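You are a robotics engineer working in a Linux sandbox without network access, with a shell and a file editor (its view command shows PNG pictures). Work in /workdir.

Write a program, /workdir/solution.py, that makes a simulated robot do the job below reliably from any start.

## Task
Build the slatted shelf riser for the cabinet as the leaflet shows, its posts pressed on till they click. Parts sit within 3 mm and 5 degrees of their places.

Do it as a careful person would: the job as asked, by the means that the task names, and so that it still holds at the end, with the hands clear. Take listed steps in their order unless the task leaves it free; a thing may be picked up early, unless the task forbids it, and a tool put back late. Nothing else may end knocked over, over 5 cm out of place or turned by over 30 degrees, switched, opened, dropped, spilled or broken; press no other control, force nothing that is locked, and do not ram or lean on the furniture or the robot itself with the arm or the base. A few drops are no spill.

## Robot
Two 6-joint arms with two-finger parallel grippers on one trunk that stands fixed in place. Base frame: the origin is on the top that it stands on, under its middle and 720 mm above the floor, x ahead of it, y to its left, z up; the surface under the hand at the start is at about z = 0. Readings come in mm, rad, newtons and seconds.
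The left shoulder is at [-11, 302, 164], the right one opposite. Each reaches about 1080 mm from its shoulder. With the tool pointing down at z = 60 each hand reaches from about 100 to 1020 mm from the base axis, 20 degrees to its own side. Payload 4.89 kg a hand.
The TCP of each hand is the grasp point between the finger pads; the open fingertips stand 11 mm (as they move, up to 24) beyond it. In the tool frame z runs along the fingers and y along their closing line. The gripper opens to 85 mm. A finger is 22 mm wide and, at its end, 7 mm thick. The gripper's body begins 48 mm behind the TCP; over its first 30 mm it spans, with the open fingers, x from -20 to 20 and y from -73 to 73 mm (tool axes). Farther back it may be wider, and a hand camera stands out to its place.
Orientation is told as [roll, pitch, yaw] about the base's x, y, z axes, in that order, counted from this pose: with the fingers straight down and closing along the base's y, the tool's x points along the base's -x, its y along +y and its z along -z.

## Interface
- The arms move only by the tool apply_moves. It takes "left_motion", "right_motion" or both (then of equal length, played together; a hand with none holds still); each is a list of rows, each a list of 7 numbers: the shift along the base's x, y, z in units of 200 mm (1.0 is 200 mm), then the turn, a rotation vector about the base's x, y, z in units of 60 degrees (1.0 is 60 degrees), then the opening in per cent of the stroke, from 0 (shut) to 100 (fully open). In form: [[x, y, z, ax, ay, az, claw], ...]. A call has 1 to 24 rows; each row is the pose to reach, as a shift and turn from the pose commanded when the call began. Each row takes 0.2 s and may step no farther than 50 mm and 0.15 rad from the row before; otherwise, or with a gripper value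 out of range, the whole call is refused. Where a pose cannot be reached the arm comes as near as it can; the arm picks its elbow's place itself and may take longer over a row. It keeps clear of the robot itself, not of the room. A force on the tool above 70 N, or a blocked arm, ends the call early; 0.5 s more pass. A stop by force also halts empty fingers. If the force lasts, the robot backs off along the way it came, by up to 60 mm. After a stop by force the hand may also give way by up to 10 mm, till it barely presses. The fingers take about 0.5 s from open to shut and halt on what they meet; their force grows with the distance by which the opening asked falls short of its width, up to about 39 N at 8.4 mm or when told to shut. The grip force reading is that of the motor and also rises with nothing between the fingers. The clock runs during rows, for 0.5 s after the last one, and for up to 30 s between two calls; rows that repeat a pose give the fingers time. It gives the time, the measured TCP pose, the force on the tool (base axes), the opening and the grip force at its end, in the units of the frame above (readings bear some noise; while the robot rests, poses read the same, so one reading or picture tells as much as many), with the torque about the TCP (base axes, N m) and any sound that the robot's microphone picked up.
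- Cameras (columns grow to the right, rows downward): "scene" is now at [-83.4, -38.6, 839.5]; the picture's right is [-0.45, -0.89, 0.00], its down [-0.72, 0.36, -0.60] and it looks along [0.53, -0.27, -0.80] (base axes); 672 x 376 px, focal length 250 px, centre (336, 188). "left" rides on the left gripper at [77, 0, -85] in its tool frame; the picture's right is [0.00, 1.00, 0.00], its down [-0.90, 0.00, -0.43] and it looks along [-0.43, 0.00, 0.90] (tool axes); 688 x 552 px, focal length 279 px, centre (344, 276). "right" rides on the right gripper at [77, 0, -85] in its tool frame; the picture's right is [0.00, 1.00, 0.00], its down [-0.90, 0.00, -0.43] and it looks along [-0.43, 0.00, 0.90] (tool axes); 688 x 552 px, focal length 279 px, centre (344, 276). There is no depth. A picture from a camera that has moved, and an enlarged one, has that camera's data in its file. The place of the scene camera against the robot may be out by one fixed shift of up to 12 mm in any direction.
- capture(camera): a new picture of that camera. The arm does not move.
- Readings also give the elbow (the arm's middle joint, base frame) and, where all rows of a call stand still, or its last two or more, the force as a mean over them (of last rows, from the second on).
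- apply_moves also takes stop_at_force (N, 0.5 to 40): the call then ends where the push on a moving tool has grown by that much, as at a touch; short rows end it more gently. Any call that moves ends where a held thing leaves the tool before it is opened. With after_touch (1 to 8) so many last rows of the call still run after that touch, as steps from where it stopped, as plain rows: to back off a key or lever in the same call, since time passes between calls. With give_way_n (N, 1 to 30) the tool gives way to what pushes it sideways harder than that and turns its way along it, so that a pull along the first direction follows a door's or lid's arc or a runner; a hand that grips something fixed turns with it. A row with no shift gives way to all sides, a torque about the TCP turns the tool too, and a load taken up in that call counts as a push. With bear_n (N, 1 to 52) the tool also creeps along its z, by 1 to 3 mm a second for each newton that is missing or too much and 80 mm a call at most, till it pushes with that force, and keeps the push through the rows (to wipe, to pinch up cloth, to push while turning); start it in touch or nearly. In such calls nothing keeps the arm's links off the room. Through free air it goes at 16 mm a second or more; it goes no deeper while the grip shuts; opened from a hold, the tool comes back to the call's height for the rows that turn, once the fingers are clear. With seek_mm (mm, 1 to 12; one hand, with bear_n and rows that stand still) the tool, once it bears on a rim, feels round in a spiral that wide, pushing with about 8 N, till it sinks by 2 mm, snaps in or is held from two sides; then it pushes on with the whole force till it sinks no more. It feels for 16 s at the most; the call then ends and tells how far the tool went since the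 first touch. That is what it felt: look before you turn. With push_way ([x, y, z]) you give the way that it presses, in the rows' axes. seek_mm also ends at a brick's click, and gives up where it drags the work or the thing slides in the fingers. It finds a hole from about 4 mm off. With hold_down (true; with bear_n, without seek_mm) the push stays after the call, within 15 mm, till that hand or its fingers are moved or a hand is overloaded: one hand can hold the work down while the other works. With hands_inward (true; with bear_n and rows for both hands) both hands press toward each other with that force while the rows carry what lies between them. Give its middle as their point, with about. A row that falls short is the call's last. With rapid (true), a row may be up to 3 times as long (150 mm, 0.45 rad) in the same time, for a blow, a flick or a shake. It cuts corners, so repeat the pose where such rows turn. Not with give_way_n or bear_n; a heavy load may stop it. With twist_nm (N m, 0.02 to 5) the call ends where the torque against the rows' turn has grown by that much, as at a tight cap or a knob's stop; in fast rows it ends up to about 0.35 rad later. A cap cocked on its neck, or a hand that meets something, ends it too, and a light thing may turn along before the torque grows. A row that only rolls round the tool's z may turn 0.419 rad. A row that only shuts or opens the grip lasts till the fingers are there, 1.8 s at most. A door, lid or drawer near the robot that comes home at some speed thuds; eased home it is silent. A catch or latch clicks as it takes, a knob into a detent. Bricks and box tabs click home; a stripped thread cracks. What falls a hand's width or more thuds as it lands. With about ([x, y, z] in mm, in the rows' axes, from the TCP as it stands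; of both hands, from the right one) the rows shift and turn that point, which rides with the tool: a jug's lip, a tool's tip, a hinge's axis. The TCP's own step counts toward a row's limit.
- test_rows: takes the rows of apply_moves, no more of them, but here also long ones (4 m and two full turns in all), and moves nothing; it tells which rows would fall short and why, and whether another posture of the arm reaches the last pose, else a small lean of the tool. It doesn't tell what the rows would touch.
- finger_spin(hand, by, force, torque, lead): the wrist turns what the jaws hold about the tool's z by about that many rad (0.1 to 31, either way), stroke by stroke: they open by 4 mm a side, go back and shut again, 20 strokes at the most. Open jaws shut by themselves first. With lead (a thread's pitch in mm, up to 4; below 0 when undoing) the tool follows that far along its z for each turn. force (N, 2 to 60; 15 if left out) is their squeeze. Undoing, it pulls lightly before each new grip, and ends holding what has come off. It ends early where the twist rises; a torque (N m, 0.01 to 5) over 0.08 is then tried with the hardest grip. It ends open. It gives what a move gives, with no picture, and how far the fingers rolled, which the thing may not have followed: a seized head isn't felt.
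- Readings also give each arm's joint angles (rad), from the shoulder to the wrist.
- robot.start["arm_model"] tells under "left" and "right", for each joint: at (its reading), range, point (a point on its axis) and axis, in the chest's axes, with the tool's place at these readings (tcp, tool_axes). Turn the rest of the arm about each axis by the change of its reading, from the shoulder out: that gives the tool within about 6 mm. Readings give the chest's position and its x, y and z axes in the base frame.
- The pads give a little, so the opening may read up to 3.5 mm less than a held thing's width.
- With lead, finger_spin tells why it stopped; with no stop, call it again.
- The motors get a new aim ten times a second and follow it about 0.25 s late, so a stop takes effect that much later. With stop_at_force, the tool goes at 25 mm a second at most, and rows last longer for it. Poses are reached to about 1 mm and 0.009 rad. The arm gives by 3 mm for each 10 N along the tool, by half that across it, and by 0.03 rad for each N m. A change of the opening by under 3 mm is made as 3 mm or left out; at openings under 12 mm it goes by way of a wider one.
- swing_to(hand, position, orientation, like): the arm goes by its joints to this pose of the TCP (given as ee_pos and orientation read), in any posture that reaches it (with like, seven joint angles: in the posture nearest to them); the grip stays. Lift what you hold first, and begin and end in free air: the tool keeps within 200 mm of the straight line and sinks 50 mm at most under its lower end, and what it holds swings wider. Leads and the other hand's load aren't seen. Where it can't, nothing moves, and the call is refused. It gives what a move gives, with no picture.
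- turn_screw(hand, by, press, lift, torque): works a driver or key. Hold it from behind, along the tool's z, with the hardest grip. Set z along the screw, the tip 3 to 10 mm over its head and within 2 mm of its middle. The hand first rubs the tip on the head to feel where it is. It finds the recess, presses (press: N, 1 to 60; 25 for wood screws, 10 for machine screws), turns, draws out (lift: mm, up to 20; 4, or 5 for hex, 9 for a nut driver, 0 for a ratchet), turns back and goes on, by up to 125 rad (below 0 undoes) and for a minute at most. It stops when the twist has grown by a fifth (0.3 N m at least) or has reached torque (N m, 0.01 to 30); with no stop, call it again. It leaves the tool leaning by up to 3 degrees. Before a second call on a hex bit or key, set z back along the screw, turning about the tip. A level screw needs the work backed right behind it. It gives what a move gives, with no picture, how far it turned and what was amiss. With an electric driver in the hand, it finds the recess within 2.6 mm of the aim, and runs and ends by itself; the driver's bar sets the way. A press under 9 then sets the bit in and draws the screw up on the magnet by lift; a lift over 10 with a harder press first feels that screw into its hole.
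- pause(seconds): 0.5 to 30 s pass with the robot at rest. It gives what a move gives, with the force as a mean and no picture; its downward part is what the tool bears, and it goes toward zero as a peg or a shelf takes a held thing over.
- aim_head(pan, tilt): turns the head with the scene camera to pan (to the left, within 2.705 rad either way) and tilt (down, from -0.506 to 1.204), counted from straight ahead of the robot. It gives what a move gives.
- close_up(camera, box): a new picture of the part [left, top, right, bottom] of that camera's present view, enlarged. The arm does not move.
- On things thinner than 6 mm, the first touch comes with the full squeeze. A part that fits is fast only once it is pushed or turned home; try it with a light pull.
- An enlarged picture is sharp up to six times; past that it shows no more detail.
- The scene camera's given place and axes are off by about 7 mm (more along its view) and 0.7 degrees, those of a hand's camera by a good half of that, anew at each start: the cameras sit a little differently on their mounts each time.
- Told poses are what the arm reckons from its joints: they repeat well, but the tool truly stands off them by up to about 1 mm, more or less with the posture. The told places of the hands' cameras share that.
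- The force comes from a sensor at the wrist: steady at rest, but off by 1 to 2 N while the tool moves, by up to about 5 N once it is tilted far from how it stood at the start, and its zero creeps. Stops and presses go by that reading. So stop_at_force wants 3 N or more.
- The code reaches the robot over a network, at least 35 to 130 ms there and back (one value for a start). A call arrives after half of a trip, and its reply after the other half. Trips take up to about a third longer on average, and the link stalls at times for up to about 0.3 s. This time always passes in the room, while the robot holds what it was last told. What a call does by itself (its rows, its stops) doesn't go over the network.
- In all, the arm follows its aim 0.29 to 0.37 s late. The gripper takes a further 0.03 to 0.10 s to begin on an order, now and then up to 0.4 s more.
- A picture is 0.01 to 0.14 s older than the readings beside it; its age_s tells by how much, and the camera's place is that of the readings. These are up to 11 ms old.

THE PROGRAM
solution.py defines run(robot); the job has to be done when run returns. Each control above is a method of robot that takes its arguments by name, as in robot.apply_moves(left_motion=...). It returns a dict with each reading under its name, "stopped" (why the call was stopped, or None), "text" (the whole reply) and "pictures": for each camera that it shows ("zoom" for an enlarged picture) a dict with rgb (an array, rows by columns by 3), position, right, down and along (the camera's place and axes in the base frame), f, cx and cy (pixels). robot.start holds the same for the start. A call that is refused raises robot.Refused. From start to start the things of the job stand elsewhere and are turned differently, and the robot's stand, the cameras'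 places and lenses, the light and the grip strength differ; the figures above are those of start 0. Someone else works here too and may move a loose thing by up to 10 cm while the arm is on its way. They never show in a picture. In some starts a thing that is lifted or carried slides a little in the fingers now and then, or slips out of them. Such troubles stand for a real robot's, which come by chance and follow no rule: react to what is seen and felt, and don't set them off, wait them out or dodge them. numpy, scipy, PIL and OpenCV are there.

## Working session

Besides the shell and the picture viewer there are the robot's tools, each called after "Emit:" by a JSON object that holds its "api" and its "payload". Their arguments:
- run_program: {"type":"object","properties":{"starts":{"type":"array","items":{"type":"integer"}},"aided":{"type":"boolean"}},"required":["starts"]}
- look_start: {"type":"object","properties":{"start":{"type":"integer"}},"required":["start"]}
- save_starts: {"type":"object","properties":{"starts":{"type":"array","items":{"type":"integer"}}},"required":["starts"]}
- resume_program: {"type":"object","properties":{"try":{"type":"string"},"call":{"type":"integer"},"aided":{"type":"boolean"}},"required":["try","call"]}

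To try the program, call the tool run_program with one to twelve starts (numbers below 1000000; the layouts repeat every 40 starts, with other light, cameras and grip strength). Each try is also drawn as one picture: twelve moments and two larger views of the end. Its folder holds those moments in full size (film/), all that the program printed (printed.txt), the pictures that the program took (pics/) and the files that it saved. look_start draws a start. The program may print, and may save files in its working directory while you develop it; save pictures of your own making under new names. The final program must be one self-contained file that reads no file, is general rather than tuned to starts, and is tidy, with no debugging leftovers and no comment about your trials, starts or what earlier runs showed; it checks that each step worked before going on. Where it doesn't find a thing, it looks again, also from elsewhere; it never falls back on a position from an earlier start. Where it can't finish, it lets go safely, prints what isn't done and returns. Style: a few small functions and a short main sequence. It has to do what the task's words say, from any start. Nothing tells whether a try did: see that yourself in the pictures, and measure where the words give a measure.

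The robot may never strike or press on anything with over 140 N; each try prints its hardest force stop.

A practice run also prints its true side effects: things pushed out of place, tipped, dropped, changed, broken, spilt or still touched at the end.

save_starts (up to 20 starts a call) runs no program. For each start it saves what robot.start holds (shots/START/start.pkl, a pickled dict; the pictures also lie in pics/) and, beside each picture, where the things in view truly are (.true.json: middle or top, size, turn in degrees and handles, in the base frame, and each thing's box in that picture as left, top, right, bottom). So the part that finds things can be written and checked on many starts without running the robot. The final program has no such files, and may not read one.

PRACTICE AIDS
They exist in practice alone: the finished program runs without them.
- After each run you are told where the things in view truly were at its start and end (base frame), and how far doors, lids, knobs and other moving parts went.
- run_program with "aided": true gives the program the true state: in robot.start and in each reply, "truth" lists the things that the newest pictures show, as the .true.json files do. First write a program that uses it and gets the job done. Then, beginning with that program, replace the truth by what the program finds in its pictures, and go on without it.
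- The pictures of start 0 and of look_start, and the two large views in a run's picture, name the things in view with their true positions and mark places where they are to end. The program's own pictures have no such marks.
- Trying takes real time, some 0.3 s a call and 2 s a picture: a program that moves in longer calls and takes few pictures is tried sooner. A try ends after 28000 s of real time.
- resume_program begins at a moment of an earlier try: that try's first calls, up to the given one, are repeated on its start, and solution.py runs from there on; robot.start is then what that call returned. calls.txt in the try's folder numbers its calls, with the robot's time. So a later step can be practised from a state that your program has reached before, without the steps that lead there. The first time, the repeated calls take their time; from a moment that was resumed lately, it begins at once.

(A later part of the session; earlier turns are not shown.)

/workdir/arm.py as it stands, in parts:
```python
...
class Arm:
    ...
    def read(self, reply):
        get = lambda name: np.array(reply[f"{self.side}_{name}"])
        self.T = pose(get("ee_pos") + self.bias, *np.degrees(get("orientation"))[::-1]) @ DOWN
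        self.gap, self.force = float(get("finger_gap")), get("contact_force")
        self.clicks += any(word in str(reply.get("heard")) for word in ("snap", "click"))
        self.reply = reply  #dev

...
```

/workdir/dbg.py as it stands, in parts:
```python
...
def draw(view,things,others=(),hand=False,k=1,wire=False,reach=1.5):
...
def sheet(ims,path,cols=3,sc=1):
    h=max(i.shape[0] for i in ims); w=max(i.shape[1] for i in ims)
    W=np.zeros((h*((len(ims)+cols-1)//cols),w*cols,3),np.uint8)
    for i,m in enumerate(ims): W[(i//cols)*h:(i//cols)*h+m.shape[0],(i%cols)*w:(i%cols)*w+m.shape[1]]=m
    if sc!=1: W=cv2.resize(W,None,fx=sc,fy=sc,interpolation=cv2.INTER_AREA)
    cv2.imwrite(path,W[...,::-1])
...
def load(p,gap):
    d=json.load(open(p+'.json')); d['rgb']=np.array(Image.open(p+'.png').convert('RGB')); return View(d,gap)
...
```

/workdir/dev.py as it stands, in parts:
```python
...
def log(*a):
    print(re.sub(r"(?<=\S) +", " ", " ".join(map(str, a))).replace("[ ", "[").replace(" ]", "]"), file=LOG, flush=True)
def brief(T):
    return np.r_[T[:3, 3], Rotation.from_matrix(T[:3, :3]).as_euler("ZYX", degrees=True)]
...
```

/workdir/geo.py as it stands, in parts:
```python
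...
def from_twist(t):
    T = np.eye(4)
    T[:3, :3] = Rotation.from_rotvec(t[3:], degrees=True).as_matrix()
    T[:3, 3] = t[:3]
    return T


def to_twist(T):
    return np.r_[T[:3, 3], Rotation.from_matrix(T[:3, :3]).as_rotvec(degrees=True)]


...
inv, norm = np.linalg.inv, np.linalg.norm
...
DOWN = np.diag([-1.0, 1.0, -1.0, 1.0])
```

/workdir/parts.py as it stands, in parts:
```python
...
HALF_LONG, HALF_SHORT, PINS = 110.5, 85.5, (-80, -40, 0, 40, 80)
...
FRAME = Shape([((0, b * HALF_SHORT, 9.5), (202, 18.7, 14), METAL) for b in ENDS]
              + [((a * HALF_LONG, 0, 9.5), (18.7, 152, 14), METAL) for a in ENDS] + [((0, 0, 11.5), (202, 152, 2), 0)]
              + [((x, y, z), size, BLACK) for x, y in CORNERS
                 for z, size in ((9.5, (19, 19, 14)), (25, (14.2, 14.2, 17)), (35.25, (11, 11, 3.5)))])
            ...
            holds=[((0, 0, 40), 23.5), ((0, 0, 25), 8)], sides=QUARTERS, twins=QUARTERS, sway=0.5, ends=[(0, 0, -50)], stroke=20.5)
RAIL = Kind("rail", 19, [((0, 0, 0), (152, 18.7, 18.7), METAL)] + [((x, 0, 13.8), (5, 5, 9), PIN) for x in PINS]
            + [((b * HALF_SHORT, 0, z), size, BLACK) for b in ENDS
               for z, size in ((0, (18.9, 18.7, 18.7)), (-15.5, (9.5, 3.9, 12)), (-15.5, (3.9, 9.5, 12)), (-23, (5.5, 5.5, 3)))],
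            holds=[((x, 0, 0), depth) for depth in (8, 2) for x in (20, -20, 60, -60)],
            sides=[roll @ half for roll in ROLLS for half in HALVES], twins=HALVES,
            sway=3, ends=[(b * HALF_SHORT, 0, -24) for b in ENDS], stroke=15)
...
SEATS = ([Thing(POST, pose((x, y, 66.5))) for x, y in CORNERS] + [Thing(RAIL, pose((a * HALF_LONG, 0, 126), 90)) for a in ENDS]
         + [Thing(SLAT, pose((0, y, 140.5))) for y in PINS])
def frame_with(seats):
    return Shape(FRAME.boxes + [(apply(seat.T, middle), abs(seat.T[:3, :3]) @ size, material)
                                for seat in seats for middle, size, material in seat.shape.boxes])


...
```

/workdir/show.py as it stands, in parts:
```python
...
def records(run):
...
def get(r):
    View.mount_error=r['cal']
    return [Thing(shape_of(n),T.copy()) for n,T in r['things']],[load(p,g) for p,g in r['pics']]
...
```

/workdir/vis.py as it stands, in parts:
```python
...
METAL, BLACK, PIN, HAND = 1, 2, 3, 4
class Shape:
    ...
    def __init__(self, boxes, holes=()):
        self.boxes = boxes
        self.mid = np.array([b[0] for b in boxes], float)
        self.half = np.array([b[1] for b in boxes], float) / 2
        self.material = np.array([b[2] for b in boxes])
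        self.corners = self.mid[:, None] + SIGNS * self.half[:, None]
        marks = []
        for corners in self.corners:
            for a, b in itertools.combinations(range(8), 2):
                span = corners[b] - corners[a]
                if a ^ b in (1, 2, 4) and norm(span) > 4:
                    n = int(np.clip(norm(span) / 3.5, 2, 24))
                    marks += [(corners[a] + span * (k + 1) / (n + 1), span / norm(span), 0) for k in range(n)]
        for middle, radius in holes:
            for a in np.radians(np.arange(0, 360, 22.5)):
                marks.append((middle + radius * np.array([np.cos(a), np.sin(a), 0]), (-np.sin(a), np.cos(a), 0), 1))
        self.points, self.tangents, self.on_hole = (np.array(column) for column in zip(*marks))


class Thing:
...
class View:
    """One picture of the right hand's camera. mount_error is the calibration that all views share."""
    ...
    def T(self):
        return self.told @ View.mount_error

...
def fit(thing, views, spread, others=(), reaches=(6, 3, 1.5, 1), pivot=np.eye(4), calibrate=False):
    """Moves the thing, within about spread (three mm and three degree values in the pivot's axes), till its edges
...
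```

View /tmp/o.png

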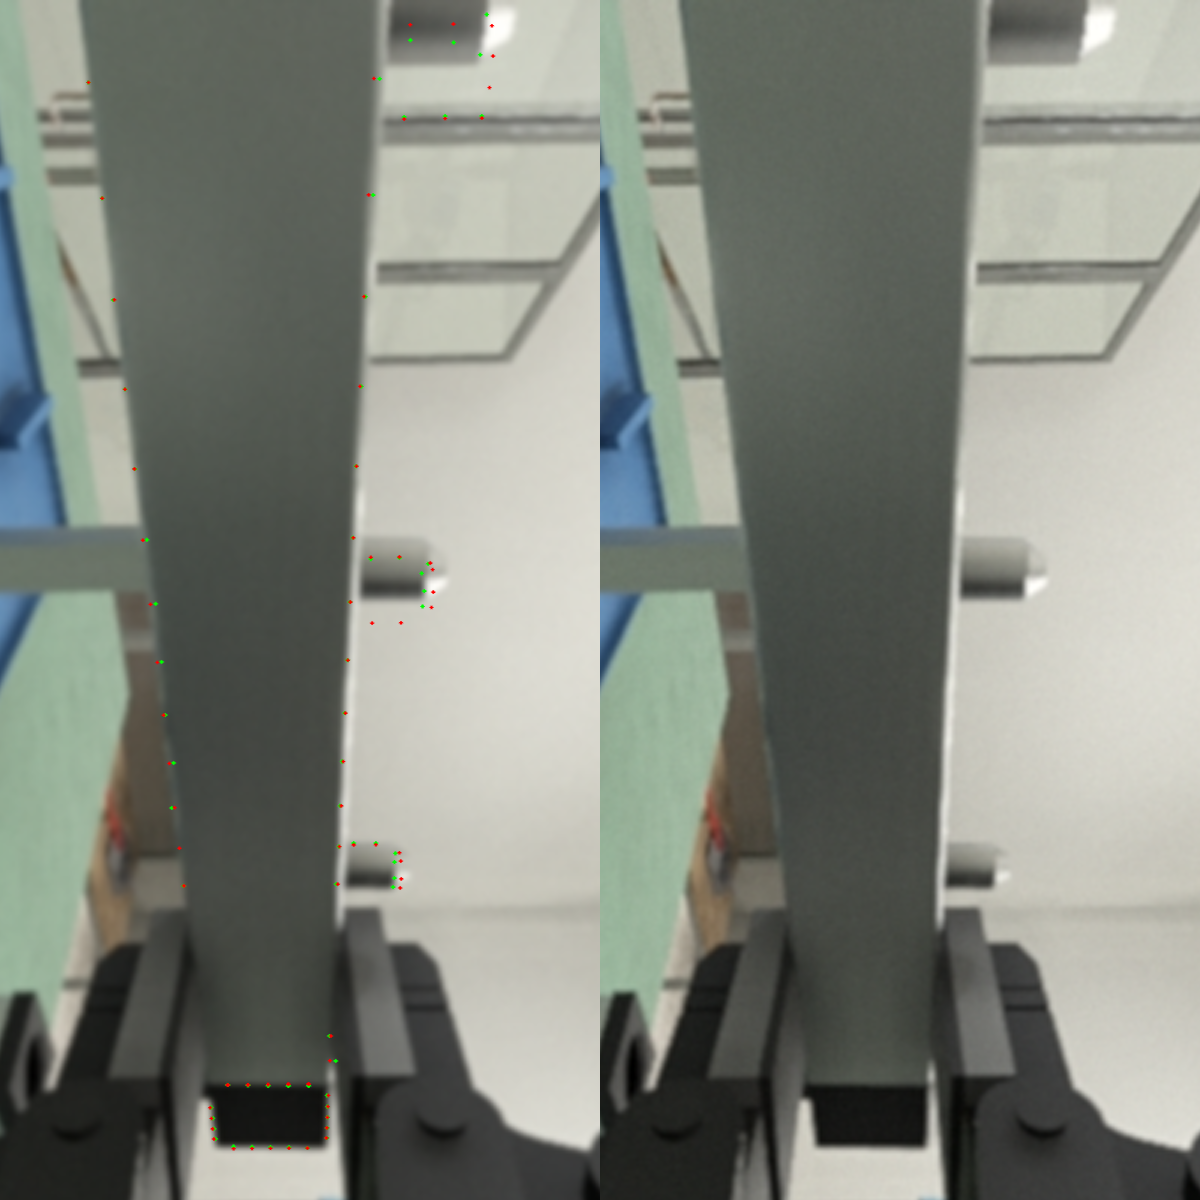

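```bash
cd /workdir && mkdir -p old/v15 && cp geo.py vis.py find.py parts.py arm.py plan.py job.py old/v15/
for r in 013_start2 015_start14 015_start26 015_start28 015_start37 015_start11 015_start36 015_start18; do echo $r; grep -v "^  [rl] " runs/$r/log.txt | awk '/===== rail/{p=1} /===== slat/{p=0} p' | grep -v "^check\|^frame [0-9]\|^loose\|^lined" | cut -c1-150; done
```

```text
013_start2
===== rail [493.72 -390.59 125.66]
plan rail 3 -4.8 grip [20. 0. 16. 0. 0. 0.] 34 pick [327. -850. 43. 25. -3. -4.] put [496. -410. 141. -84. 0. -0.]
take 0.81 [(73, 90), (60, 70)] [-0.07 0.26 0.08 0.13 0.04 0.05]
in hand 0.7 [(78, 91), (54, 77)] [0.09 0.28 -0.39 -0.01 -0.18 -0.21]
in hand 0.72 [(79, 91), (59, 82)] [0.11 0.29 -0.47 -0.02 -0.23 -0.21]
frame near 0.8 [0.01 -0.02 0.06] [0.4 -0.11 -0.32] -0.68
lowered [0.68 -0.34]
pressed 4 [0.68 -0.34]
===== rail [274.19 -412.47 125.29]
plan rail -2 1.3 grip [-4. -16. 0. -135. 0. -90.] 34 pick [220. -740. 35. -166. -48. 0.] put [291. -414. 125. -39. -0. -90.]
take 0.78 [(72, 81), (67, 85)] [-1.89 0.19 0.53 0.19 -0.01 0.02]
in hand 0.78 [(41, 52), (45, 48)] [-0.18 0.12 -0.03 -0.33 0.22 -0.33]
in hand 0.61 [(31, 51), (46, 50)] [-1.72 -0.46 -2.48 -0.01 -1.66 -0.12]
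frame near 0.61 [0.01 0.02 -0.08] [-1.17 0.39 0.5] -0.21
lowered [0.73 0.74]
pressed 4 [0.89 1.44]
015_start14
===== rail [379.17 -661.88 125.8]
plan rail 3 -5.5 grip [-20. 0. 16. 180. 0. 0.] 34 pick [337. -871. 46. -3. 1. 1.] put [399. -662. 141. 1. 0. 0.]
take 0.81 [(82, 90), (59, 72)] [-0.31 -0.09 0.01 0.02 0.05 -0.04]
in hand 0.8 [(82, 89), (66, 82)] [0.24 0.16 0.06 -0.05 -0.75 -0.17]
in hand 0.8 [(82, 89), (66, 82)] [0.24 0.16 0.07 -0.05 -0.76 -0.17]
frame near 0.84 [-0. -0.03 -0.] [0.03 -0.4 0.03] -0.17
lowered [0.21 0.09]
pressed 4 [0.37 0.13]
in hand 0.78 [(80, 89), (64, 82)] [-0.04 0.03 -0.06 -0. 0.17 0.08]
in hand 0.78 [(80, 89), (64, 82)] [-0.04 0.03 -0.06 -0. 0.18 0.08]
frame near 0.78 [-0. -0.01 0.] [0.25 0.07 -0.07] -0.25
seen [0.46 0.1]
===== rail [376.6 -441.22 125.75]
plan rail 3 -3.2 grip [-15. 18. 0. -15. 0. -90.] 34 pick [277. -1012. 34. 80. 9. -0.] put [361. -424. 126. -14. -0. -90.]
take 0.81 [(71, 73), (62, 76)] [0.43 0.1 -0.28 0.18 -0.04 0.06]
in hand 0.72 [(51, 58), (49, 68)] [-2.47 -0.01 -0.09 -0.08 2.69 0.16]
in hand 0.79 [(55, 60), (56, 70)] [-4.09 0.2 3.7 -0.03 6.61 -0.01]
frame near 0.84 [-0.02 -0. -0.08] [-0.45 -0.04 0.02] -0.19
lowered [0.4 15.06]
in hand 0.68 [(48, 57), (46, 68)] [-0.58 0.02 1.17 -0.14 1.26 0.33]
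in hand 0.79 [(52, 59), (55, 69)] [-1.5 0.11 3.88 -0.09 3.69 0.25]
frame near 0.86 [-0.01 0. -0.05] [0.19 -0.07 0.14] -0.04
lowered [0.7 15.44]
in hand 0.75 [(55, 59), (50, 66)] [-0.57 -0. 1.34 -0.05 1.16 0.]
in hand 0.81 [(55, 59), (55, 67)] [-1.28 0.1 3.18 -0.01 2.98 -0.08]
frame near 0.85 [-0. 0. -0.08] [0.4 0.18 0.] -0.04
lowered [1.62 15.69]
in hand 0.74 [(54, 60), (51, 69)] [-0.37 0.04 0.95 -0.04 0.86 -0.12]
in hand 0.75 [(54, 60), (52, 69)] [-0.53 0.06 1.36 -0.02 1.24 -0.14]
frame near 0.86 [0.01 0. 0.06] [-0.46 -0.25 -0.04] -0.09
lowered [1.64 11.36]
pressed 4 [1.53 3.11]
in hand 0.83 [(53, 58), (46, 55)] [-0.12 0.06 0.38 0.03 0.25 -0.17]
in hand 0.83 [(53, 58), (46, 55)] [-0.14 0.06 0.44 0.04 0.27 -0.18]
frame near 0.9 [-0.01 -0.02 0.1] [-0.04 -0.25 0.] -0.08
seen [1.06 3.2]
015_start26
===== rail [400.4 -572.08 125.98]
plan rail 3 -5.5 grip [-20. 16. 0. 180. 0. 90.] 34 pick [292. -732. 29. -3. 1. -1.] put [422. -585. 126. 7. 0. 90.]
take 0.62 [(72, 78), (51, 82)] [-0.15 -0.01 0.3 -0.04 0.14 0.02]
in hand 0.87 [(52, 57), (43, 49)] [0.11 -0.09 -0.06 0.05 -0.16 0.1]
in hand 0.85 [(52, 57), (42, 49)] [0.12 -0.09 -0.06 0.05 -0.17 0.1]
frame near 0.86 [0.02 -0.03 -0.05] [0.44 -0.27 -0.03] -0.03
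lowered [0.59 0.78]
pressed 4 [0.46 1.48]
in hand 0.84 [(61, 68), (44, 52)] [0.02 0.13 0.02 -0.01 0.02 -0.06]
in hand 0.85 [(61, 68), (45, 52)] [0.01 0.13 0.02 -0.01 0.03 -0.06]
frame near 0.82 [0.01 -0.01 -0.01] [-0.26 -0.03 -0.1] -0.12
seen [0.34 1.45]
===== rail [373.16 -353.08 125.91]
plan rail 3 -3.3 grip [25. 18. 0. -15. 0. -90.] 34 pick [422. -845. 42. 104. 8. -2.] put [395. -333. 126. -8. -0. -90.]
take 0.72 [(74, 75), (57, 79)] [0.67 0.05 0.05 0.17 0.01 0.01]
in hand 0.76 [(68, 76), (52, 68)] [0.57 0.05 0.16 -0.07 -0.3 0.1]
in hand 0.76 [(68, 76), (52, 68)] [0.68 0.05 0. -0.08 -0.45 0.1]
frame near 0.89 [-0.05 0.03 0.06] [-0.72 0.19 -0.12] -0.15
lowered [0.64 0.76]
pressed 4 [0.75 2.65]
in hand 0.79 [(66, 74), (42, 53)] [0.34 0. -0.66 -0.04 -0.5 0.04]
in hand 0.8 [(66, 74), (43, 53)] [0.43 -0.01 -0.82 -0.05 -0.62 0.04]
frame near 0.84 [0.01 -0.03 -0.01] [-0.02 0.15 0.27] 0.11
seen [0.85 2.14]
015_start28
===== rail [392.1 -560.54 125.94]
plan rail 3 -5.5 grip [20. 0. 16. 0. 0. 0.] 34 pick [351. -764. 46. 4. 0. -1.] put [412. -561. 141. 0. 0. -0.]
take 0.85 [(84, 90), (62, 72)] [0.12 -0.07 -0.06 0.08 -0.05 0.07]
in hand 0.83 [(68, 79), (65, 78)] [-0.02 0.12 -0.19 -0.05 -0.55 -0.03]
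in hand 0.83 [(69, 80), (65, 78)] [-0.02 0.11 -0.19 -0.05 -0.55 -0.02]
frame near 0.73 [0.01 -0.01 0.01] [-0.14 -0.06 0.09] 0.02
lowered [0.91 0.34]
pressed 4 [1.01 0.03]
in hand 0.8 [(67, 79), (63, 78)] [-0. -0.03 -0.04 -0.01 0.02 -0.04]
in hand 0.8 [(67, 79), (63, 78)] [-0. -0.03 -0.04 -0.01 0.02 -0.04]
frame near 0.77 [0. 0. 0.04] [0.24 -0.29 -0.17] -0.15
seen [0.53 0.2]
===== rail [391.87 -339.89 125.84]
plan rail 3 -3.2 grip [20. 22. 0. 0. 0. -90.] 34 pick [345. -902. 31. 20. 0. 21.] put [412. -318. 126. 0. 0. -90.]
take 0.76 [(69, 77), (64, 84)] [-0. 0.07 -0.72 0.3 -0. 0.04]
in hand 0.83 [(55, 62), (55, 66)] [-0.2 0.16 -0.46 -0.05 0.03 0.06]
in hand 0.83 [(56, 62), (55, 66)] [-0.25 0.15 -0.5 -0.05 0.09 0.06]
frame near 0.92 [-0.03 -0. 0.05] [-0.41 -0.1 0.02] -0.07
lowered [0.49 0.86]
pressed 4 [0.74 2.66]
in hand 0.79 [(67, 75), (51, 64)] [0.07 0.01 -0.01 0.06 -0.08 0.01]
in hand 0.72 [(64, 75), (46, 64)] [0.39 0.02 0.19 0.02 -0.46 0.04]
frame near 0.87 [-0. -0.02 -0.04] [0.21 0.13 0.15] 0.09
seen [0.32 2.34]
015_start37
===== rail [392.27 -571.32 125.96]
plan rail 3 -5.5 grip [20. -16. 0. 0. 0. 90.] 34 pick [352. -738. 28. 7. 1. -3.] put [412. -587. 126. 1. 0. 90.]
take 0.73 [(73, 78), (58, 79)] [0.21 -0.01 0.24 0.23 -0.03 -0.05]
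in hand 0.91 [(60, 65), (56, 60)] [-0.08 -0.31 -0.54 0.04 -0.45 -0.02]
in hand 0.91 [(60, 65), (56, 60)] [-0.1 -0.31 -0.57 0.04 -0.43 -0.02]
frame near 0.89 [0.01 -0.1 0.04] [0.24 -0.06 -0.36] -0.38
lowered [0.67 0.84]
pressed 4 [0.51 1.95]
in hand 0.8 [(65, 73), (50, 62)] [0.04 0.03 0.04 -0.03 -0.03 -0.05]
in hand 0.8 [(66, 73), (50, 62)] [0.03 0.03 0.03 -0.03 -0.02 -0.05]
frame near 0.84 [0.01 0. 0.01] [-0.15 -0.07 -0.13] -0.49
seen [0.61 1.27]
===== rail [390.12 -350.46 125.55]
plan rail 3 -5.3 grip [-20. -16. 0. 180. 0. -90.] 34 pick [421. -895. 33. -41. 6. 10.] put [410. -335. 126. 1. -0. -90.]
take 0.69 [(65, 77), (54, 78)] [-0.3 0.02 0.35 0.09 -0.08 -0.09]
in hand 0.91 [(56, 61), (54, 58)] [-0.41 -0.34 -1.28 -0.08 0.48 -0.03]
in hand 0.89 [(55, 61), (52, 58)] [-0.48 -0.34 -1.35 -0.08 0.56 -0.03]
frame near 0.9 [-0.06 0.04 -0.19] [0.13 0.27 0.38] -0.01
lowered [0.68 1.29]
pressed 4 [0.42 3.09]
in hand 0.84 [(67, 72), (51, 60)] [-0. 0.02 0.03 -0.03 -0.01 0.1]
in hand 0.84 [(66, 72), (51, 60)] [-0.03 0.02 0.01 -0.03 0.02 0.1]
frame near 0.86 [-0.01 0. 0.] [-0.11 -0.06 0.04] 0.04
seen [0.32 2.52]
015_start11
===== rail [494.46 -589.83 126.13]
plan rail 3 -4.9 grip [-20. 0. 16. 180. 0. 0.] 34 pick [368. -866. 46. -8. 0. 0.] put [497. -570. 142. 82. -0. 0.]
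take 0.85 [(81, 90), (60, 70)] [0.21 -0.02 0.08 0.05 0.13 -0.04]
in hand 0.86 [(84, 97), (78, 89)] [0.13 -0.21 -0.24 0.02 0.05 -0.05]
in hand 0.86 [(84, 97), (79, 89)] [0.14 -0.21 -0.23 0.02 0.02 -0.06]
frame near 0.73 [0.01 -0.02 -0.16] [-0.35 -0.25 0.16] 0.28
lowered [0.54 0.15]
pressed 4 [0.54 0.25]
in hand 0.79 [(84, 97), (71, 89)] [-0.05 -0.02 -0.05 -0.01 0.06 0.04]
in hand 0.78 [(84, 97), (70, 89)] [-0.05 -0.02 -0.05 -0.01 0.06 0.04]
frame near 0.76 [0. -0.01 -0.] [0.23 -0.34 -0.13] 0.14
seen [0.38 0.35]
===== rail [275.41 -560.18 126.12]
plan rail 3 -4.9 grip [20. 0. 16. 0. 0. 0.] 34 pick [332. -919. 46. 2. 0. 0.] put [278. -540. 142. 82. -0. -0.]
take 0.86 [(85, 90), (61, 70)] [-0.02 0.19 0. -0.06 -0.07 0.05]
in hand 0.83 [(87, 97), (74, 89)] [0.52 -0.17 -0.03 0.08 -0.53 0.04]
in hand 0.8 [(87, 97), (72, 89)] [0.52 -0.18 -0.04 0.08 -0.52 0.04]
frame near 0.87 [-0.01 0.02 0.09] [-0.09 0.19 -0.07] 0.04
lowered [0.76 0.08]
pressed 4 [0.81 0.08]
in hand 0.8 [(87, 97), (72, 89)] [0.02 -0.02 0.04 0.08 -0.08 0.01]
in hand 0.84 [(87, 97), (75, 89)] [0.02 -0.02 0.04 0.08 -0.08 0.01]
frame near 0.85 [-0. -0. 0.02] [0.01 0.1 0.] 0.05
seen [0.59 0.27]
015_start36
===== rail [495.04 -433.31 125.87]
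plan rail 3 -4.8 grip [-20. 0. 16. 180. 0. 0.] 34 pick [323. -713. 46. -6. 0. 1.] put [496. -413. 141. 88. -0. -0.]
take 0.88 [(85, 90), (64, 72)] [0.22 0.15 -0.04 -0.02 0.07 -0.07]
in hand 0.78 [(89, 105), (71, 91)] [-0.03 -0.13 -0.28 0.03 -0.3 0.04]
in hand 0.77 [(89, 105), (70, 91)] [-0.04 -0.13 -0.29 0.03 -0.29 0.05]
frame near 0.77 [-0. 0. -0.03] [0.26 -0.39 -0.08] -0.22
lowered [0.36 0.56]
pressed 4 [0.39 0.67]
in hand 0.73 [(89, 105), (67, 91)] [-0.03 -0.11 -0.01 -0.02 0.07 -0.]
in hand 0.74 [(89, 105), (68, 91)] [-0.03 -0.11 -0.02 -0.02 0.08 -0.]
frame near 0.78 [-0. 0.01 0.06] [0.05 0.03 0.19] -0.02
seen [0.39 0.51]
===== rail [274.45 -426.87 125.99]
plan rail 3 -4.8 grip [20. 0. 16. 0. 0. 0.] 34 pick [340. -810. 41. 24. -1. -3.] put [275. -407. 142. 88. -0. 0.]
take 0.84 [(85, 90), (60, 71)] [-0.21 -0.01 0.02 0.19 -0.05 0.14]
in hand 0.7 [(82, 104), (64, 91)] [0.37 -0.33 -0. 0.07 -0.07 -0.08]
in hand 0.69 [(82, 104), (63, 91)] [0.38 -0.33 0. 0.07 -0.08 -0.08]
frame near 0.75 [0.01 0. -0.14] [-1.11 0.3 -0.2] -0.23
lowered [0.77 -0.23]
pressed 4 [0.86 -0.17]
in hand 0.7 [(82, 104), (64, 91)] [0.1 0.05 -0.01 0.06 -0.21 0.04]
in hand 0.7 [(81, 104), (64, 91)] [0.1 0.05 -0.01 0.05 -0.21 0.04]
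frame near 0.84 [-0.01 -0.01 -0.03] [-0.16 0.13 -0.07] -0.27
seen [1.07 0.25]
015_start18
===== rail [353.29 -604.8 126.13]
plan rail 3 -5.5 grip [-20. 0. 16. 180. 0. 0.] 34 pick [299. -783. 47. -2. 0. 2.] put [373. -605. 142. -2. -0. -0.]
take 0.77 [(81, 90), (56, 72)] [-0.01 0.23 -0.04 0.13 0.04 -0.05]
in hand 0.72 [(85, 101), (62, 86)] [0.23 0.14 -0.2 -0.01 -0.4 -0.14]
in hand 0.72 [(85, 101), (62, 86)] [0.23 0.15 -0.2 -0.01 -0.41 -0.15]
frame near 0.83 [0.01 -0.01 -0.04] [-0.41 -0.5 0.1] 0.22
lowered [0.43 0.03]
pressed 4 [0.6 0.15]
in hand 0.74 [(89, 101), (64, 86)] [0.02 -0.06 -0.05 0.02 0.01 0.01]
in hand 0.73 [(89, 101), (63, 86)] [0.02 -0.05 -0.05 0.04 0.01 0.01]
frame near 0.76 [-0. 0. 0.07] [0.52 0.11 -0.38] -0.16
seen [0.37 0.08]
===== rail [359.56 -384.28 125.82]
plan rail 3 -5.3 grip [-20. 0. 16. 180. 0. 0.] 34 pick [265. -907. 42. -58. 3. -3.] put [380. -385. 141. -2. -0. -0.]
take 0.76 [(86, 90), (54, 71)] [0.29 0.18 0.13 -0.01 0.01 0.03]
in hand 0.81 [(85, 101), (70, 86)] [-0.07 -0.09 -0.26 0.11 -0.08 -0.1]
in hand 0.81 [(85, 100), (70, 86)] [-0.07 -0.08 -0.27 0.11 -0.09 -0.1]
frame near 0.89 [0.01 0. -0.09] [-0.32 0.34 0.12] -0.06
lowered [0.42 0.16]
pressed 4 [0.7 0.16]
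in hand 0.76 [(90, 100), (66, 86)] [-0.07 0.11 -0.08 0.06 0.1 -0.01]
in hand 0.76 [(89, 99), (66, 86)] [-0.07 0.12 -0.07 0.06 0.09 -0.01]
frame near 0.91 [0. -0. 0.03] [-0.07 -0.13 0.09] 0.03
seen [0.73 0.21]
```

```bash
cd /workdir && cat t_find.py; cat mk.sh build.py
```

```text
import pickle,time
from dbg import *
from parts import *
import find
ims=[]
for s in (2,7,16,18):
    o=pickle.load(open(f'runs/007_start{s}/survey.pkl','rb'))
    V=[View(c['pictures']['right'],85) for _,c in o]
    tr={(t['name'],tuple(t['centre'])):t for _,c in o for t in c['truth']}
    print('==',s,[brief(v.tool@DOWN).round() for v in V] if s==2 else '')
    View.mount_error=np.eye(4)
    def err(name,p):
        L=[t for t in tr.values() if t['name']==name]; C=np.array([t['centre'] for t in L]); i=norm(C[:,:2]-p.place[:2],axis=1).argmin()
        return (p.place-C[i]).round(1),L[i]['tilt']
    t0=time.time()
    F=Thing(FRAME,match_pattern(V,FRAME_PATTERN,1)[0]); F.T[2,3]=0
    print('frame',find.SCORES[-1],fit(F,V,LEVEL,calibrate=True,reaches=(10,6,4,3,2)),err('riser frame',F),to_twist(View.mount_error))
    trays=[Thing(TRAY,raised(T,-12)) for T in match_pattern(V,TRAY_PATTERN,2)]
    for t in trays: e=err('parts tray',t); print('tray',np.round(find.SCORES[-2:],2),e,fit(t,V,LEVEL),err('parts tray',t))
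    known=[F]; parts=[]
    for kind,name,n in ((POST,'corner post',4),(SLAT,'slat',5),(RAIL,'side rail',2)):
        find.SCORES.clear(); t1=time.time()
        f=search(kind,n,V,known+parts); parts+=f
        print(name,round(time.time()-t1,1),np.round(find.SCORES,2))
        for p in f: print('   ',p.note,*err(name,p),brief(p.T)[3:].round())
    ims+=[draw(v,[F]+trays+parts,wire=True) for v in V[1:3]]
sheet(ims,'/tmp/m.png',4,0.6)
cd /workdir; python3 build.py geo.py vis.py find.py parts.py dev.py arm.py plan.py job.py $@ && python3 -m py_compile solution.py
import sys,re
final='--final' in sys.argv
files=[a for a in sys.argv[1:] if not a.startswith('--')]
out=[]
for f in files:
    s=open(f).read()
    s=re.sub(r'^from (geo|vis|find|parts|arm|plan|job|dev|dbg) import \*\n','',s,flags=re.M)
    if final: s=''.join(l for l in s.splitlines(True) if not l.rstrip().endswith('#dev'))
    out.append(s.strip('\n'))
open('solution.py','w').write('\n\n\n'.join(out)+'\n')
```

```bash
cd /workdir && cat > t_hand.py <<'E'
from show import *
import re
def cases(run, kind='rail'):
    R=records(run); lines=[l for l in open(f'runs/{run}/log.txt') if l.startswith('in hand')]
    H=[i for i,r in enumerate(R) if r['tag']=='hand']
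    out=[]
    for i,l in zip(H,lines):
        if R[i-1]['tag']=='take' and R[i]['things'][0][0]==kind:
            tw=np.array(re.findall(r'\[([^\[\]]*)\]\s*$',l)[0].split(),float)
            th,vs=get(R[i]); A=vs[0].tool
            start=A@inv(from_twist(tw))@inv(A)@th[0].T
            near=next(r for r in R[i:] if r['tag']=='near')
            out.append(dict(run=run,i=i,start=start,views=vs,cal=R[i]['cal'],frame=Thing(frame_with(SEATS[:4]) if kind!='post' else FRAME,near['things'][0][1])))
    return out
RUNS='015_start16 013_start2 015_start14 015_start26 015_start28 015_start37 015_start11 015_start36 015_start18'.split()
if __name__=='__main__':
    C=[c for r in RUNS for c in cases(r)]
    pickle.dump(C,open('/tmp/hand_cases.pkl','wb'))
    side=[c for c in C if abs(c['views'][0].tool[2,2])<0.5]
    ims=[]
    for c in side:
        View.mount_error=c['cal']; print(c['run'],c['i'])
        ims.append(draw(c['views'][0],[Thing(RAIL,c['start'])])[:450,200:480])
    sheet(ims,'/tmp/o.png',5)
E
python3 t_hand.py
```

```text
015_start16 36
015_start16 58
013_start2 34
015_start14 36
015_start26 31
015_start26 39
015_start28 36
015_start37 28
015_start37 36
```

View /tmp/o.png

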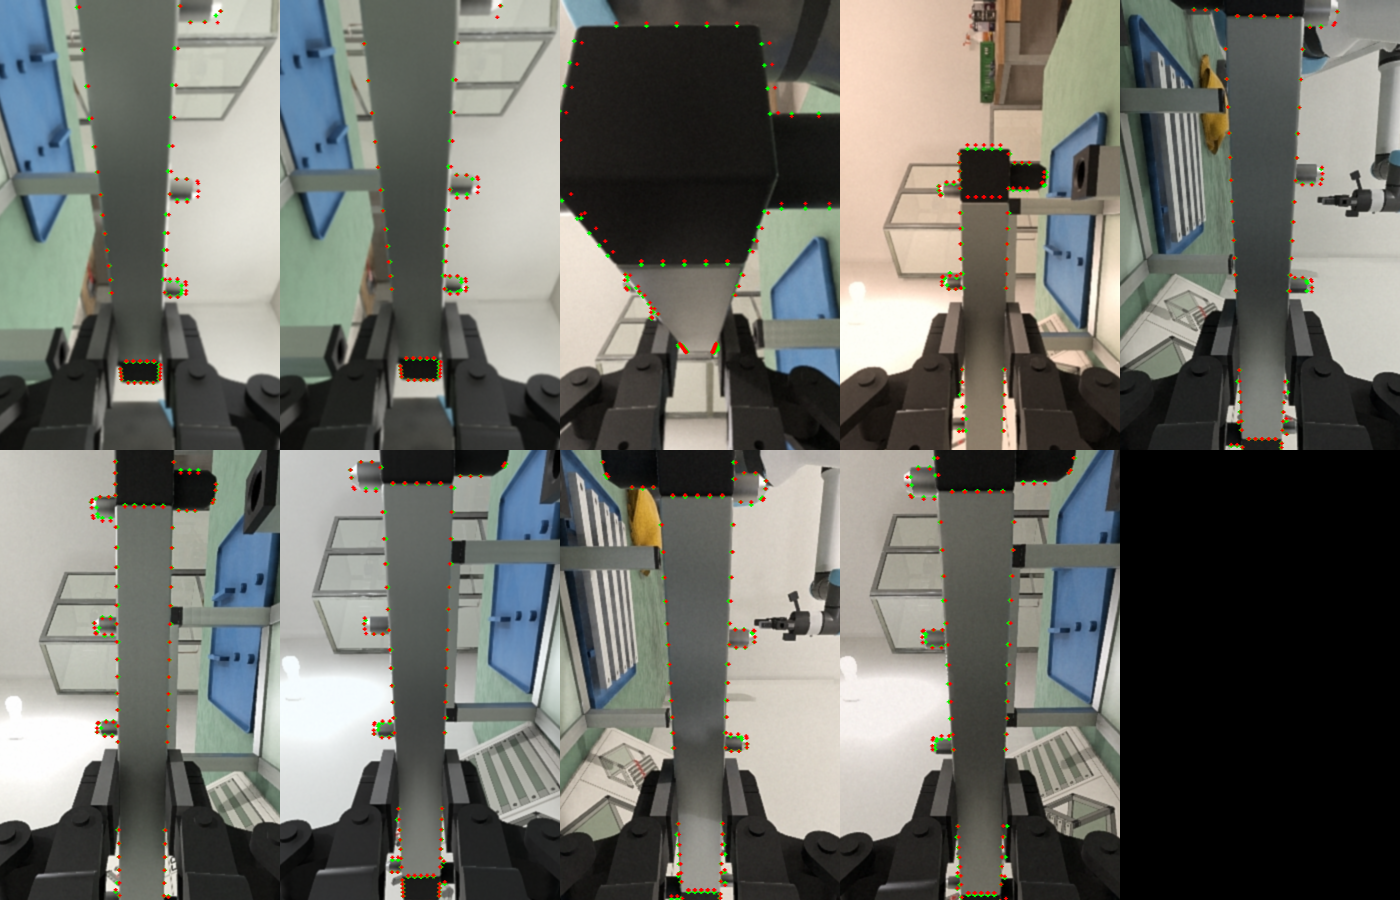

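```bash
cd /workdir && python3 - <<'E'
from show import *
R=records('015_start14')
ims=[]
for i in range(36,52):
    if R[i]['tag']=='hand' and R[i+1]['tag']=='near':
        th,vs=get(R[i]); print(i, to_twist(inv(vs[0].tool)@th[0].T), brief(vs[0].tool@DOWN), brief(th[0].T))
        ims.append(draw(vs[0],th)[100:500,220:500])
sheet(ims,'/tmp/o.png',5)
E
awk '/===== rail/{p++} /===== slat/{p=0} p==2' runs/015_start14/log.txt | cut -c1-200 | sed -n 4,22p
```

```text
37 [ -21.71    0.1    19.39    9.03  122.89 -122.96] [ 361.12 -423.45  156.31  -14.24    0.03  -89.76] [ 377.39 -447.58  156.12   -5.85    0.      0.27]
40 [ -21.75   -0.01   19.54    8.77  122.46 -122.72] [ 359.19 -423.12  156.6   -11.66    0.68  -90.07] [ 376.54 -446.65  156.38   -3.03    0.23    0.12]
43 [ -21.78    0.02   20.25    8.18  122.71 -123.07] [ 358.95 -421.43  156.54  -10.51    0.73  -90.42] [ 376.66 -445.31  156.39   -2.45    0.33   -0.18]
46 [ -21.75    0.02   19.56    8.84  122.36 -122.83] [ 357.89 -420.15  156.23   -9.59    0.96  -90.35] [ 376.08 -443.06  155.97   -0.94    0.59   -0.01]
49 [ -21.76    0.11   19.55    9.14  122.37 -122.84] [ 356.91 -419.1   128.73   -7.83    0.76  -89.96] [ 375.8  -441.43  128.32    0.94    0.49    0.35]
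loose rail[280,-995,18,80,-6,90](0.75,7.5)
plan rail 3 -3.2 grip [-15. 18. 0. -15. 0. -90.] 34 pick [277. -1012. 34. 80. 9. -0.] put [361. -424. 126. -14. -0. -90.]
  r t=232.5/853 to [277.8 -1002.8 88.3 79.9 9.2 -0.3] e [0.5 0.4 -0.3 -0.1 0.1 -0.] F [-0.2 -0.2 0.7] gap 33.9 
take 0.81 [(71, 73), (62, 76)] [0.43 0.1 -0.28 0.18 -0.04 0.06]
  r t=235.8/863 to [276.4 -1011.1 34.1 79.9 9.2 -0.1] e [-0.2 0. 0.4 -0.2 -0.1 -0.] F [-0.4 0.2 0.4] gap 33.9 {'stop_at_force': 6} 
  r t=237.3/869 to [276.2 -1011.1 34.5 79.9 9.3 -0.2] e [0. 0.1 0.1 0. -0. -0.] F [-0.6 -0.3 0.6] gap 18.9 
  r t=238.9/875 to [276.2 -1011. 54.6 79.9 9.3 -0.2] e [0.3 -0.3 -0.6 -0.1 0. -0.] F [-0.1 0.3 -0.9] gap 18.9 
  r t=246.3/909 to [361.2 -423.3 156.7 -14.3 -0. -90.] e [0.2 -0.4 0.3 0.2 0.1 0.1] F [-1.5 0.8 -0.3] gap 18.9 
in hand 0.72 [(51, 58), (49, 68)] [-2.47 -0.01 -0.09 -0.08 2.69 0.16]
in hand 0.79 [(55, 60), (56, 70)] [-4.09 0.2 3.7 -0.03 6.61 -0.01]
frame near 0.84 [-0.02 -0. -0.08] [-0.45 -0.04 0.02] -0.19
  r t=248.2/921 to [358.4 -422.9 144.7 -11.7 0.2 -90.1] e [-0.6 0.4 0.6 -0. 0.3 0.] F [-1.3 0.8 0.] gap 18.9 
  r t=249.3/925 to [358.4 -422.9 144.7 -11.7 0.2 -90.1] e [0.1 -0.5 -0.5 -0. -0.5 0.] F [-1.7 1.3 -0.1] gap 18.9 
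lined up 1 [0.6 0.31]
  r t=250.8/933 to [358.4 -423.5 121.9 -11.6 -0.3 -90.] e [-0.4 0.2 17.1 -0.1 -0.5 0.] F [-1.6 1.1 1.8] gap 19.2 {'stop_at_force': 6} {'stopped': 'touch'}
lowered [0.4 15.06]
  r t=252.3/940 to [358.4 -422.9 156.7 -11.7 0.2 -90.1] e [1. -0.3 0.2 0.1 0.5 0.1] F [-1.4 1.1 -1.] gap 19.2 
in hand 0.68 [(48, 57), (46, 68)] [-0.58 0.02 1.17 -0.14 1.26 0.33]
in hand 0.79 [(52, 59), (55, 69)] [-1.5 0.11 3.88 -0.09 3.69 0.25]
```

View /tmp/o.png

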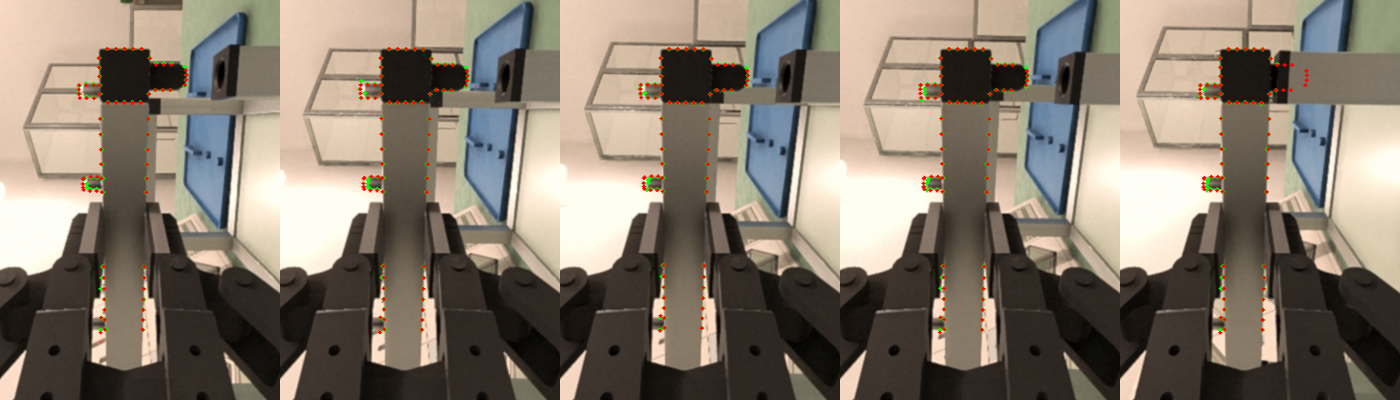

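```bash
cd /workdir && python3 - <<'E'
import re
s=open('vis.py').read()
s=s.replace('''        for corners in self.corners:
            for a, b in itertools.combinations(range(8), 2):
                span = corners[b] - corners[a]
                if a ^ b in (1, 2, 4) and norm(span) > 4:
                    n = int(np.clip(norm(span) / 3.5, 2, 24))''','''        for corners, material in zip(self.corners, self.material):
            for a, b in itertools.combinations(range(8), 2):
                span = corners[b] - corners[a]
                if a ^ b in (1, 2, 4) and norm(span) > (6 if material == PIN else 4):
                    n = int(np.clip(norm(span) / 3.5, 4 if material == PIN else 2, 24))''')
open('vis.py','w').write(s)
s=open('parts.py').read()
s=s.replace('''+ [((x, 0, 13.8), (5, 5, 9), PIN) for x in PINS]''','''
            + [((x, 0, 13), size, PIN) for x in PINS for size in ((5.5, 2.2, 7.3), (2.2, 5.5, 7.3))]''').replace("METAL)] \n","METAL)]\n")
open('parts.py','w').write(s)
E
cat > t_hand2.py <<'E'
from t_hand import *
import time
C=pickle.load(open('/tmp/hand_cases.pkl','rb'))
ims=[]
for c in C:
    View.mount_error=c['cal']; A=c['views'][0].tool; grip=inv(c['start'])@A
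    out=[]
    t0=time.time()
    for spread,reaches in (((0.95,0.4,1.15,0.3,3,0.3),(4.5,2,1)),((4,0.4,6,0.3,10,0.3),(4,3,2,1.5,1,1)),((4,0.4,6,0.3,10,0.3),(12,8,5,3,1.5,1))):
        p=Thing(RAIL,c['start'].copy())
        sh=fit(p,c['views'],spread,[c['frame']],reaches,pivot=grip)
        out.append(f"{sh:.2f} {to_twist(inv(A)@p.T@grip)[[0,2,4]].round(1)}")
    print(c['run'],c['i'],'side' if abs(A[2,2])<0.5 else 'top ',' | '.join(out),round(time.time()-t0,1))
    if abs(A[2,2])<0.5: ims.append(draw(c['views'][0],[p])[:450,200:480])
sheet(ims,'/tmp/o.png',5)
E
python3 t_hand2.py
```

```text
015_start16 28 top  0.65 [ 0.1 -0.9  0.1] | 0.68 [ 0.1 -1.   0.1] | 0.65 [ 0.1 -1.   0.1] 0.3
015_start16 36 side 0.87 [ 0.3 -0.6 -0.2] | 0.89 [ 0.3 -0.6 -0.2] | 0.89 [ 0.3 -0.6 -0.2] 0.2
015_start16 58 side 0.72 [ 0.5 -0.6 -0.3] | 0.75 [ 0.6 -0.6 -0.4] | 0.75 [ 0.6 -0.6 -0.4] 0.1
013_start2 29 top  0.74 [-0.  -0.   0.3] | 0.75 [ 0.  -0.4  0. ] | 0.76 [ 0.  -0.5 -0.1] 0.3
013_start2 34 side 0.75 [-0.1 -0.2  0.3] | 0.76 [-0.1 -0.2  0.3] | 0.64 [-1.8 -3.  -1.9] 0.2
015_start14 28 top  0.79 [ 0.2 -0.1 -0.6] | 0.77 [ 0.2 -0.1 -0.6] | 0.78 [ 0.2 -0.1 -0.6] 0.4
015_start14 36 side 0.59 [-1.8  0.3  2.6] | 0.92 [-3.9  4.1  6.8] | 0.83 [-3.5  3.   5.5] 0.3
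015_start26 31 side 0.93 [ 0.4  0.  -0.5] | 0.93 [ 0.5  0.  -0.6] | 0.93 [ 0.5  0.1 -0.6] 0.2
015_start26 39 side 0.89 [ 0.5 -0.1 -0.2] | 0.90 [ 0.6 -0.2 -0.3] | 0.90 [ 0.6 -0.2 -0.3] 0.3
015_start28 28 top  0.74 [ 0.2 -0.1 -0.8] | 0.75 [ 0.3 -0.  -0.9] | 0.77 [ 0.3 -0.  -0.9] 0.3
015_start28 36 side 0.92 [-0.  -0.4 -0.2] | 0.92 [-0.  -0.4 -0.1] | 0.92 [-0.  -0.4 -0.2] 0.3
015_start37 28 side 0.95 [ 0.  -0.5 -0.6] | 0.95 [ 0.  -0.6 -0.6] | 0.94 [ 0.  -0.5 -0.6] 0.3
015_start37 36 side 0.91 [-0.3 -1.2  0.3] | 0.91 [-0.3 -1.3  0.4] | 0.91 [-0.3 -1.3  0.4] 0.2
015_start11 28 top  0.80 [ 0.1 -0.3  0.2] | 0.80 [ 0.  -0.3  0.2] | 0.80 [ 0.  -0.3  0.2] 0.3
015_start11 36 top  0.86 [ 0.5 -0.1 -0.4] | 0.86 [ 0.5 -0.1 -0.5] | 0.87 [ 0.5 -0.1 -0.4] 0.3
015_start36 28 top  0.75 [ 0.  -0.3 -0.3] | 0.74 [-0.  -0.3 -0.3] | 0.76 [-0.  -0.3 -0.3] 0.3
015_start36 36 top  0.67 [ 0.3 -0.1  0.1] | 0.67 [ 0.3 -0.1  0.1] | 0.66 [ 0.3 -0.1  0.1] 0.3
015_start18 34 top  0.78 [ 0.2 -0.3 -0.3] | 0.80 [ 0.2 -0.3 -0.3] | 0.80 [ 0.2 -0.3 -0.3] 0.3
015_start18 42 top  0.73 [-0.1 -0.3  0.1] | 0.71 [-0.1 -0.4  0.1] | 0.73 [-0.1 -0.4  0.1] 0.3
```

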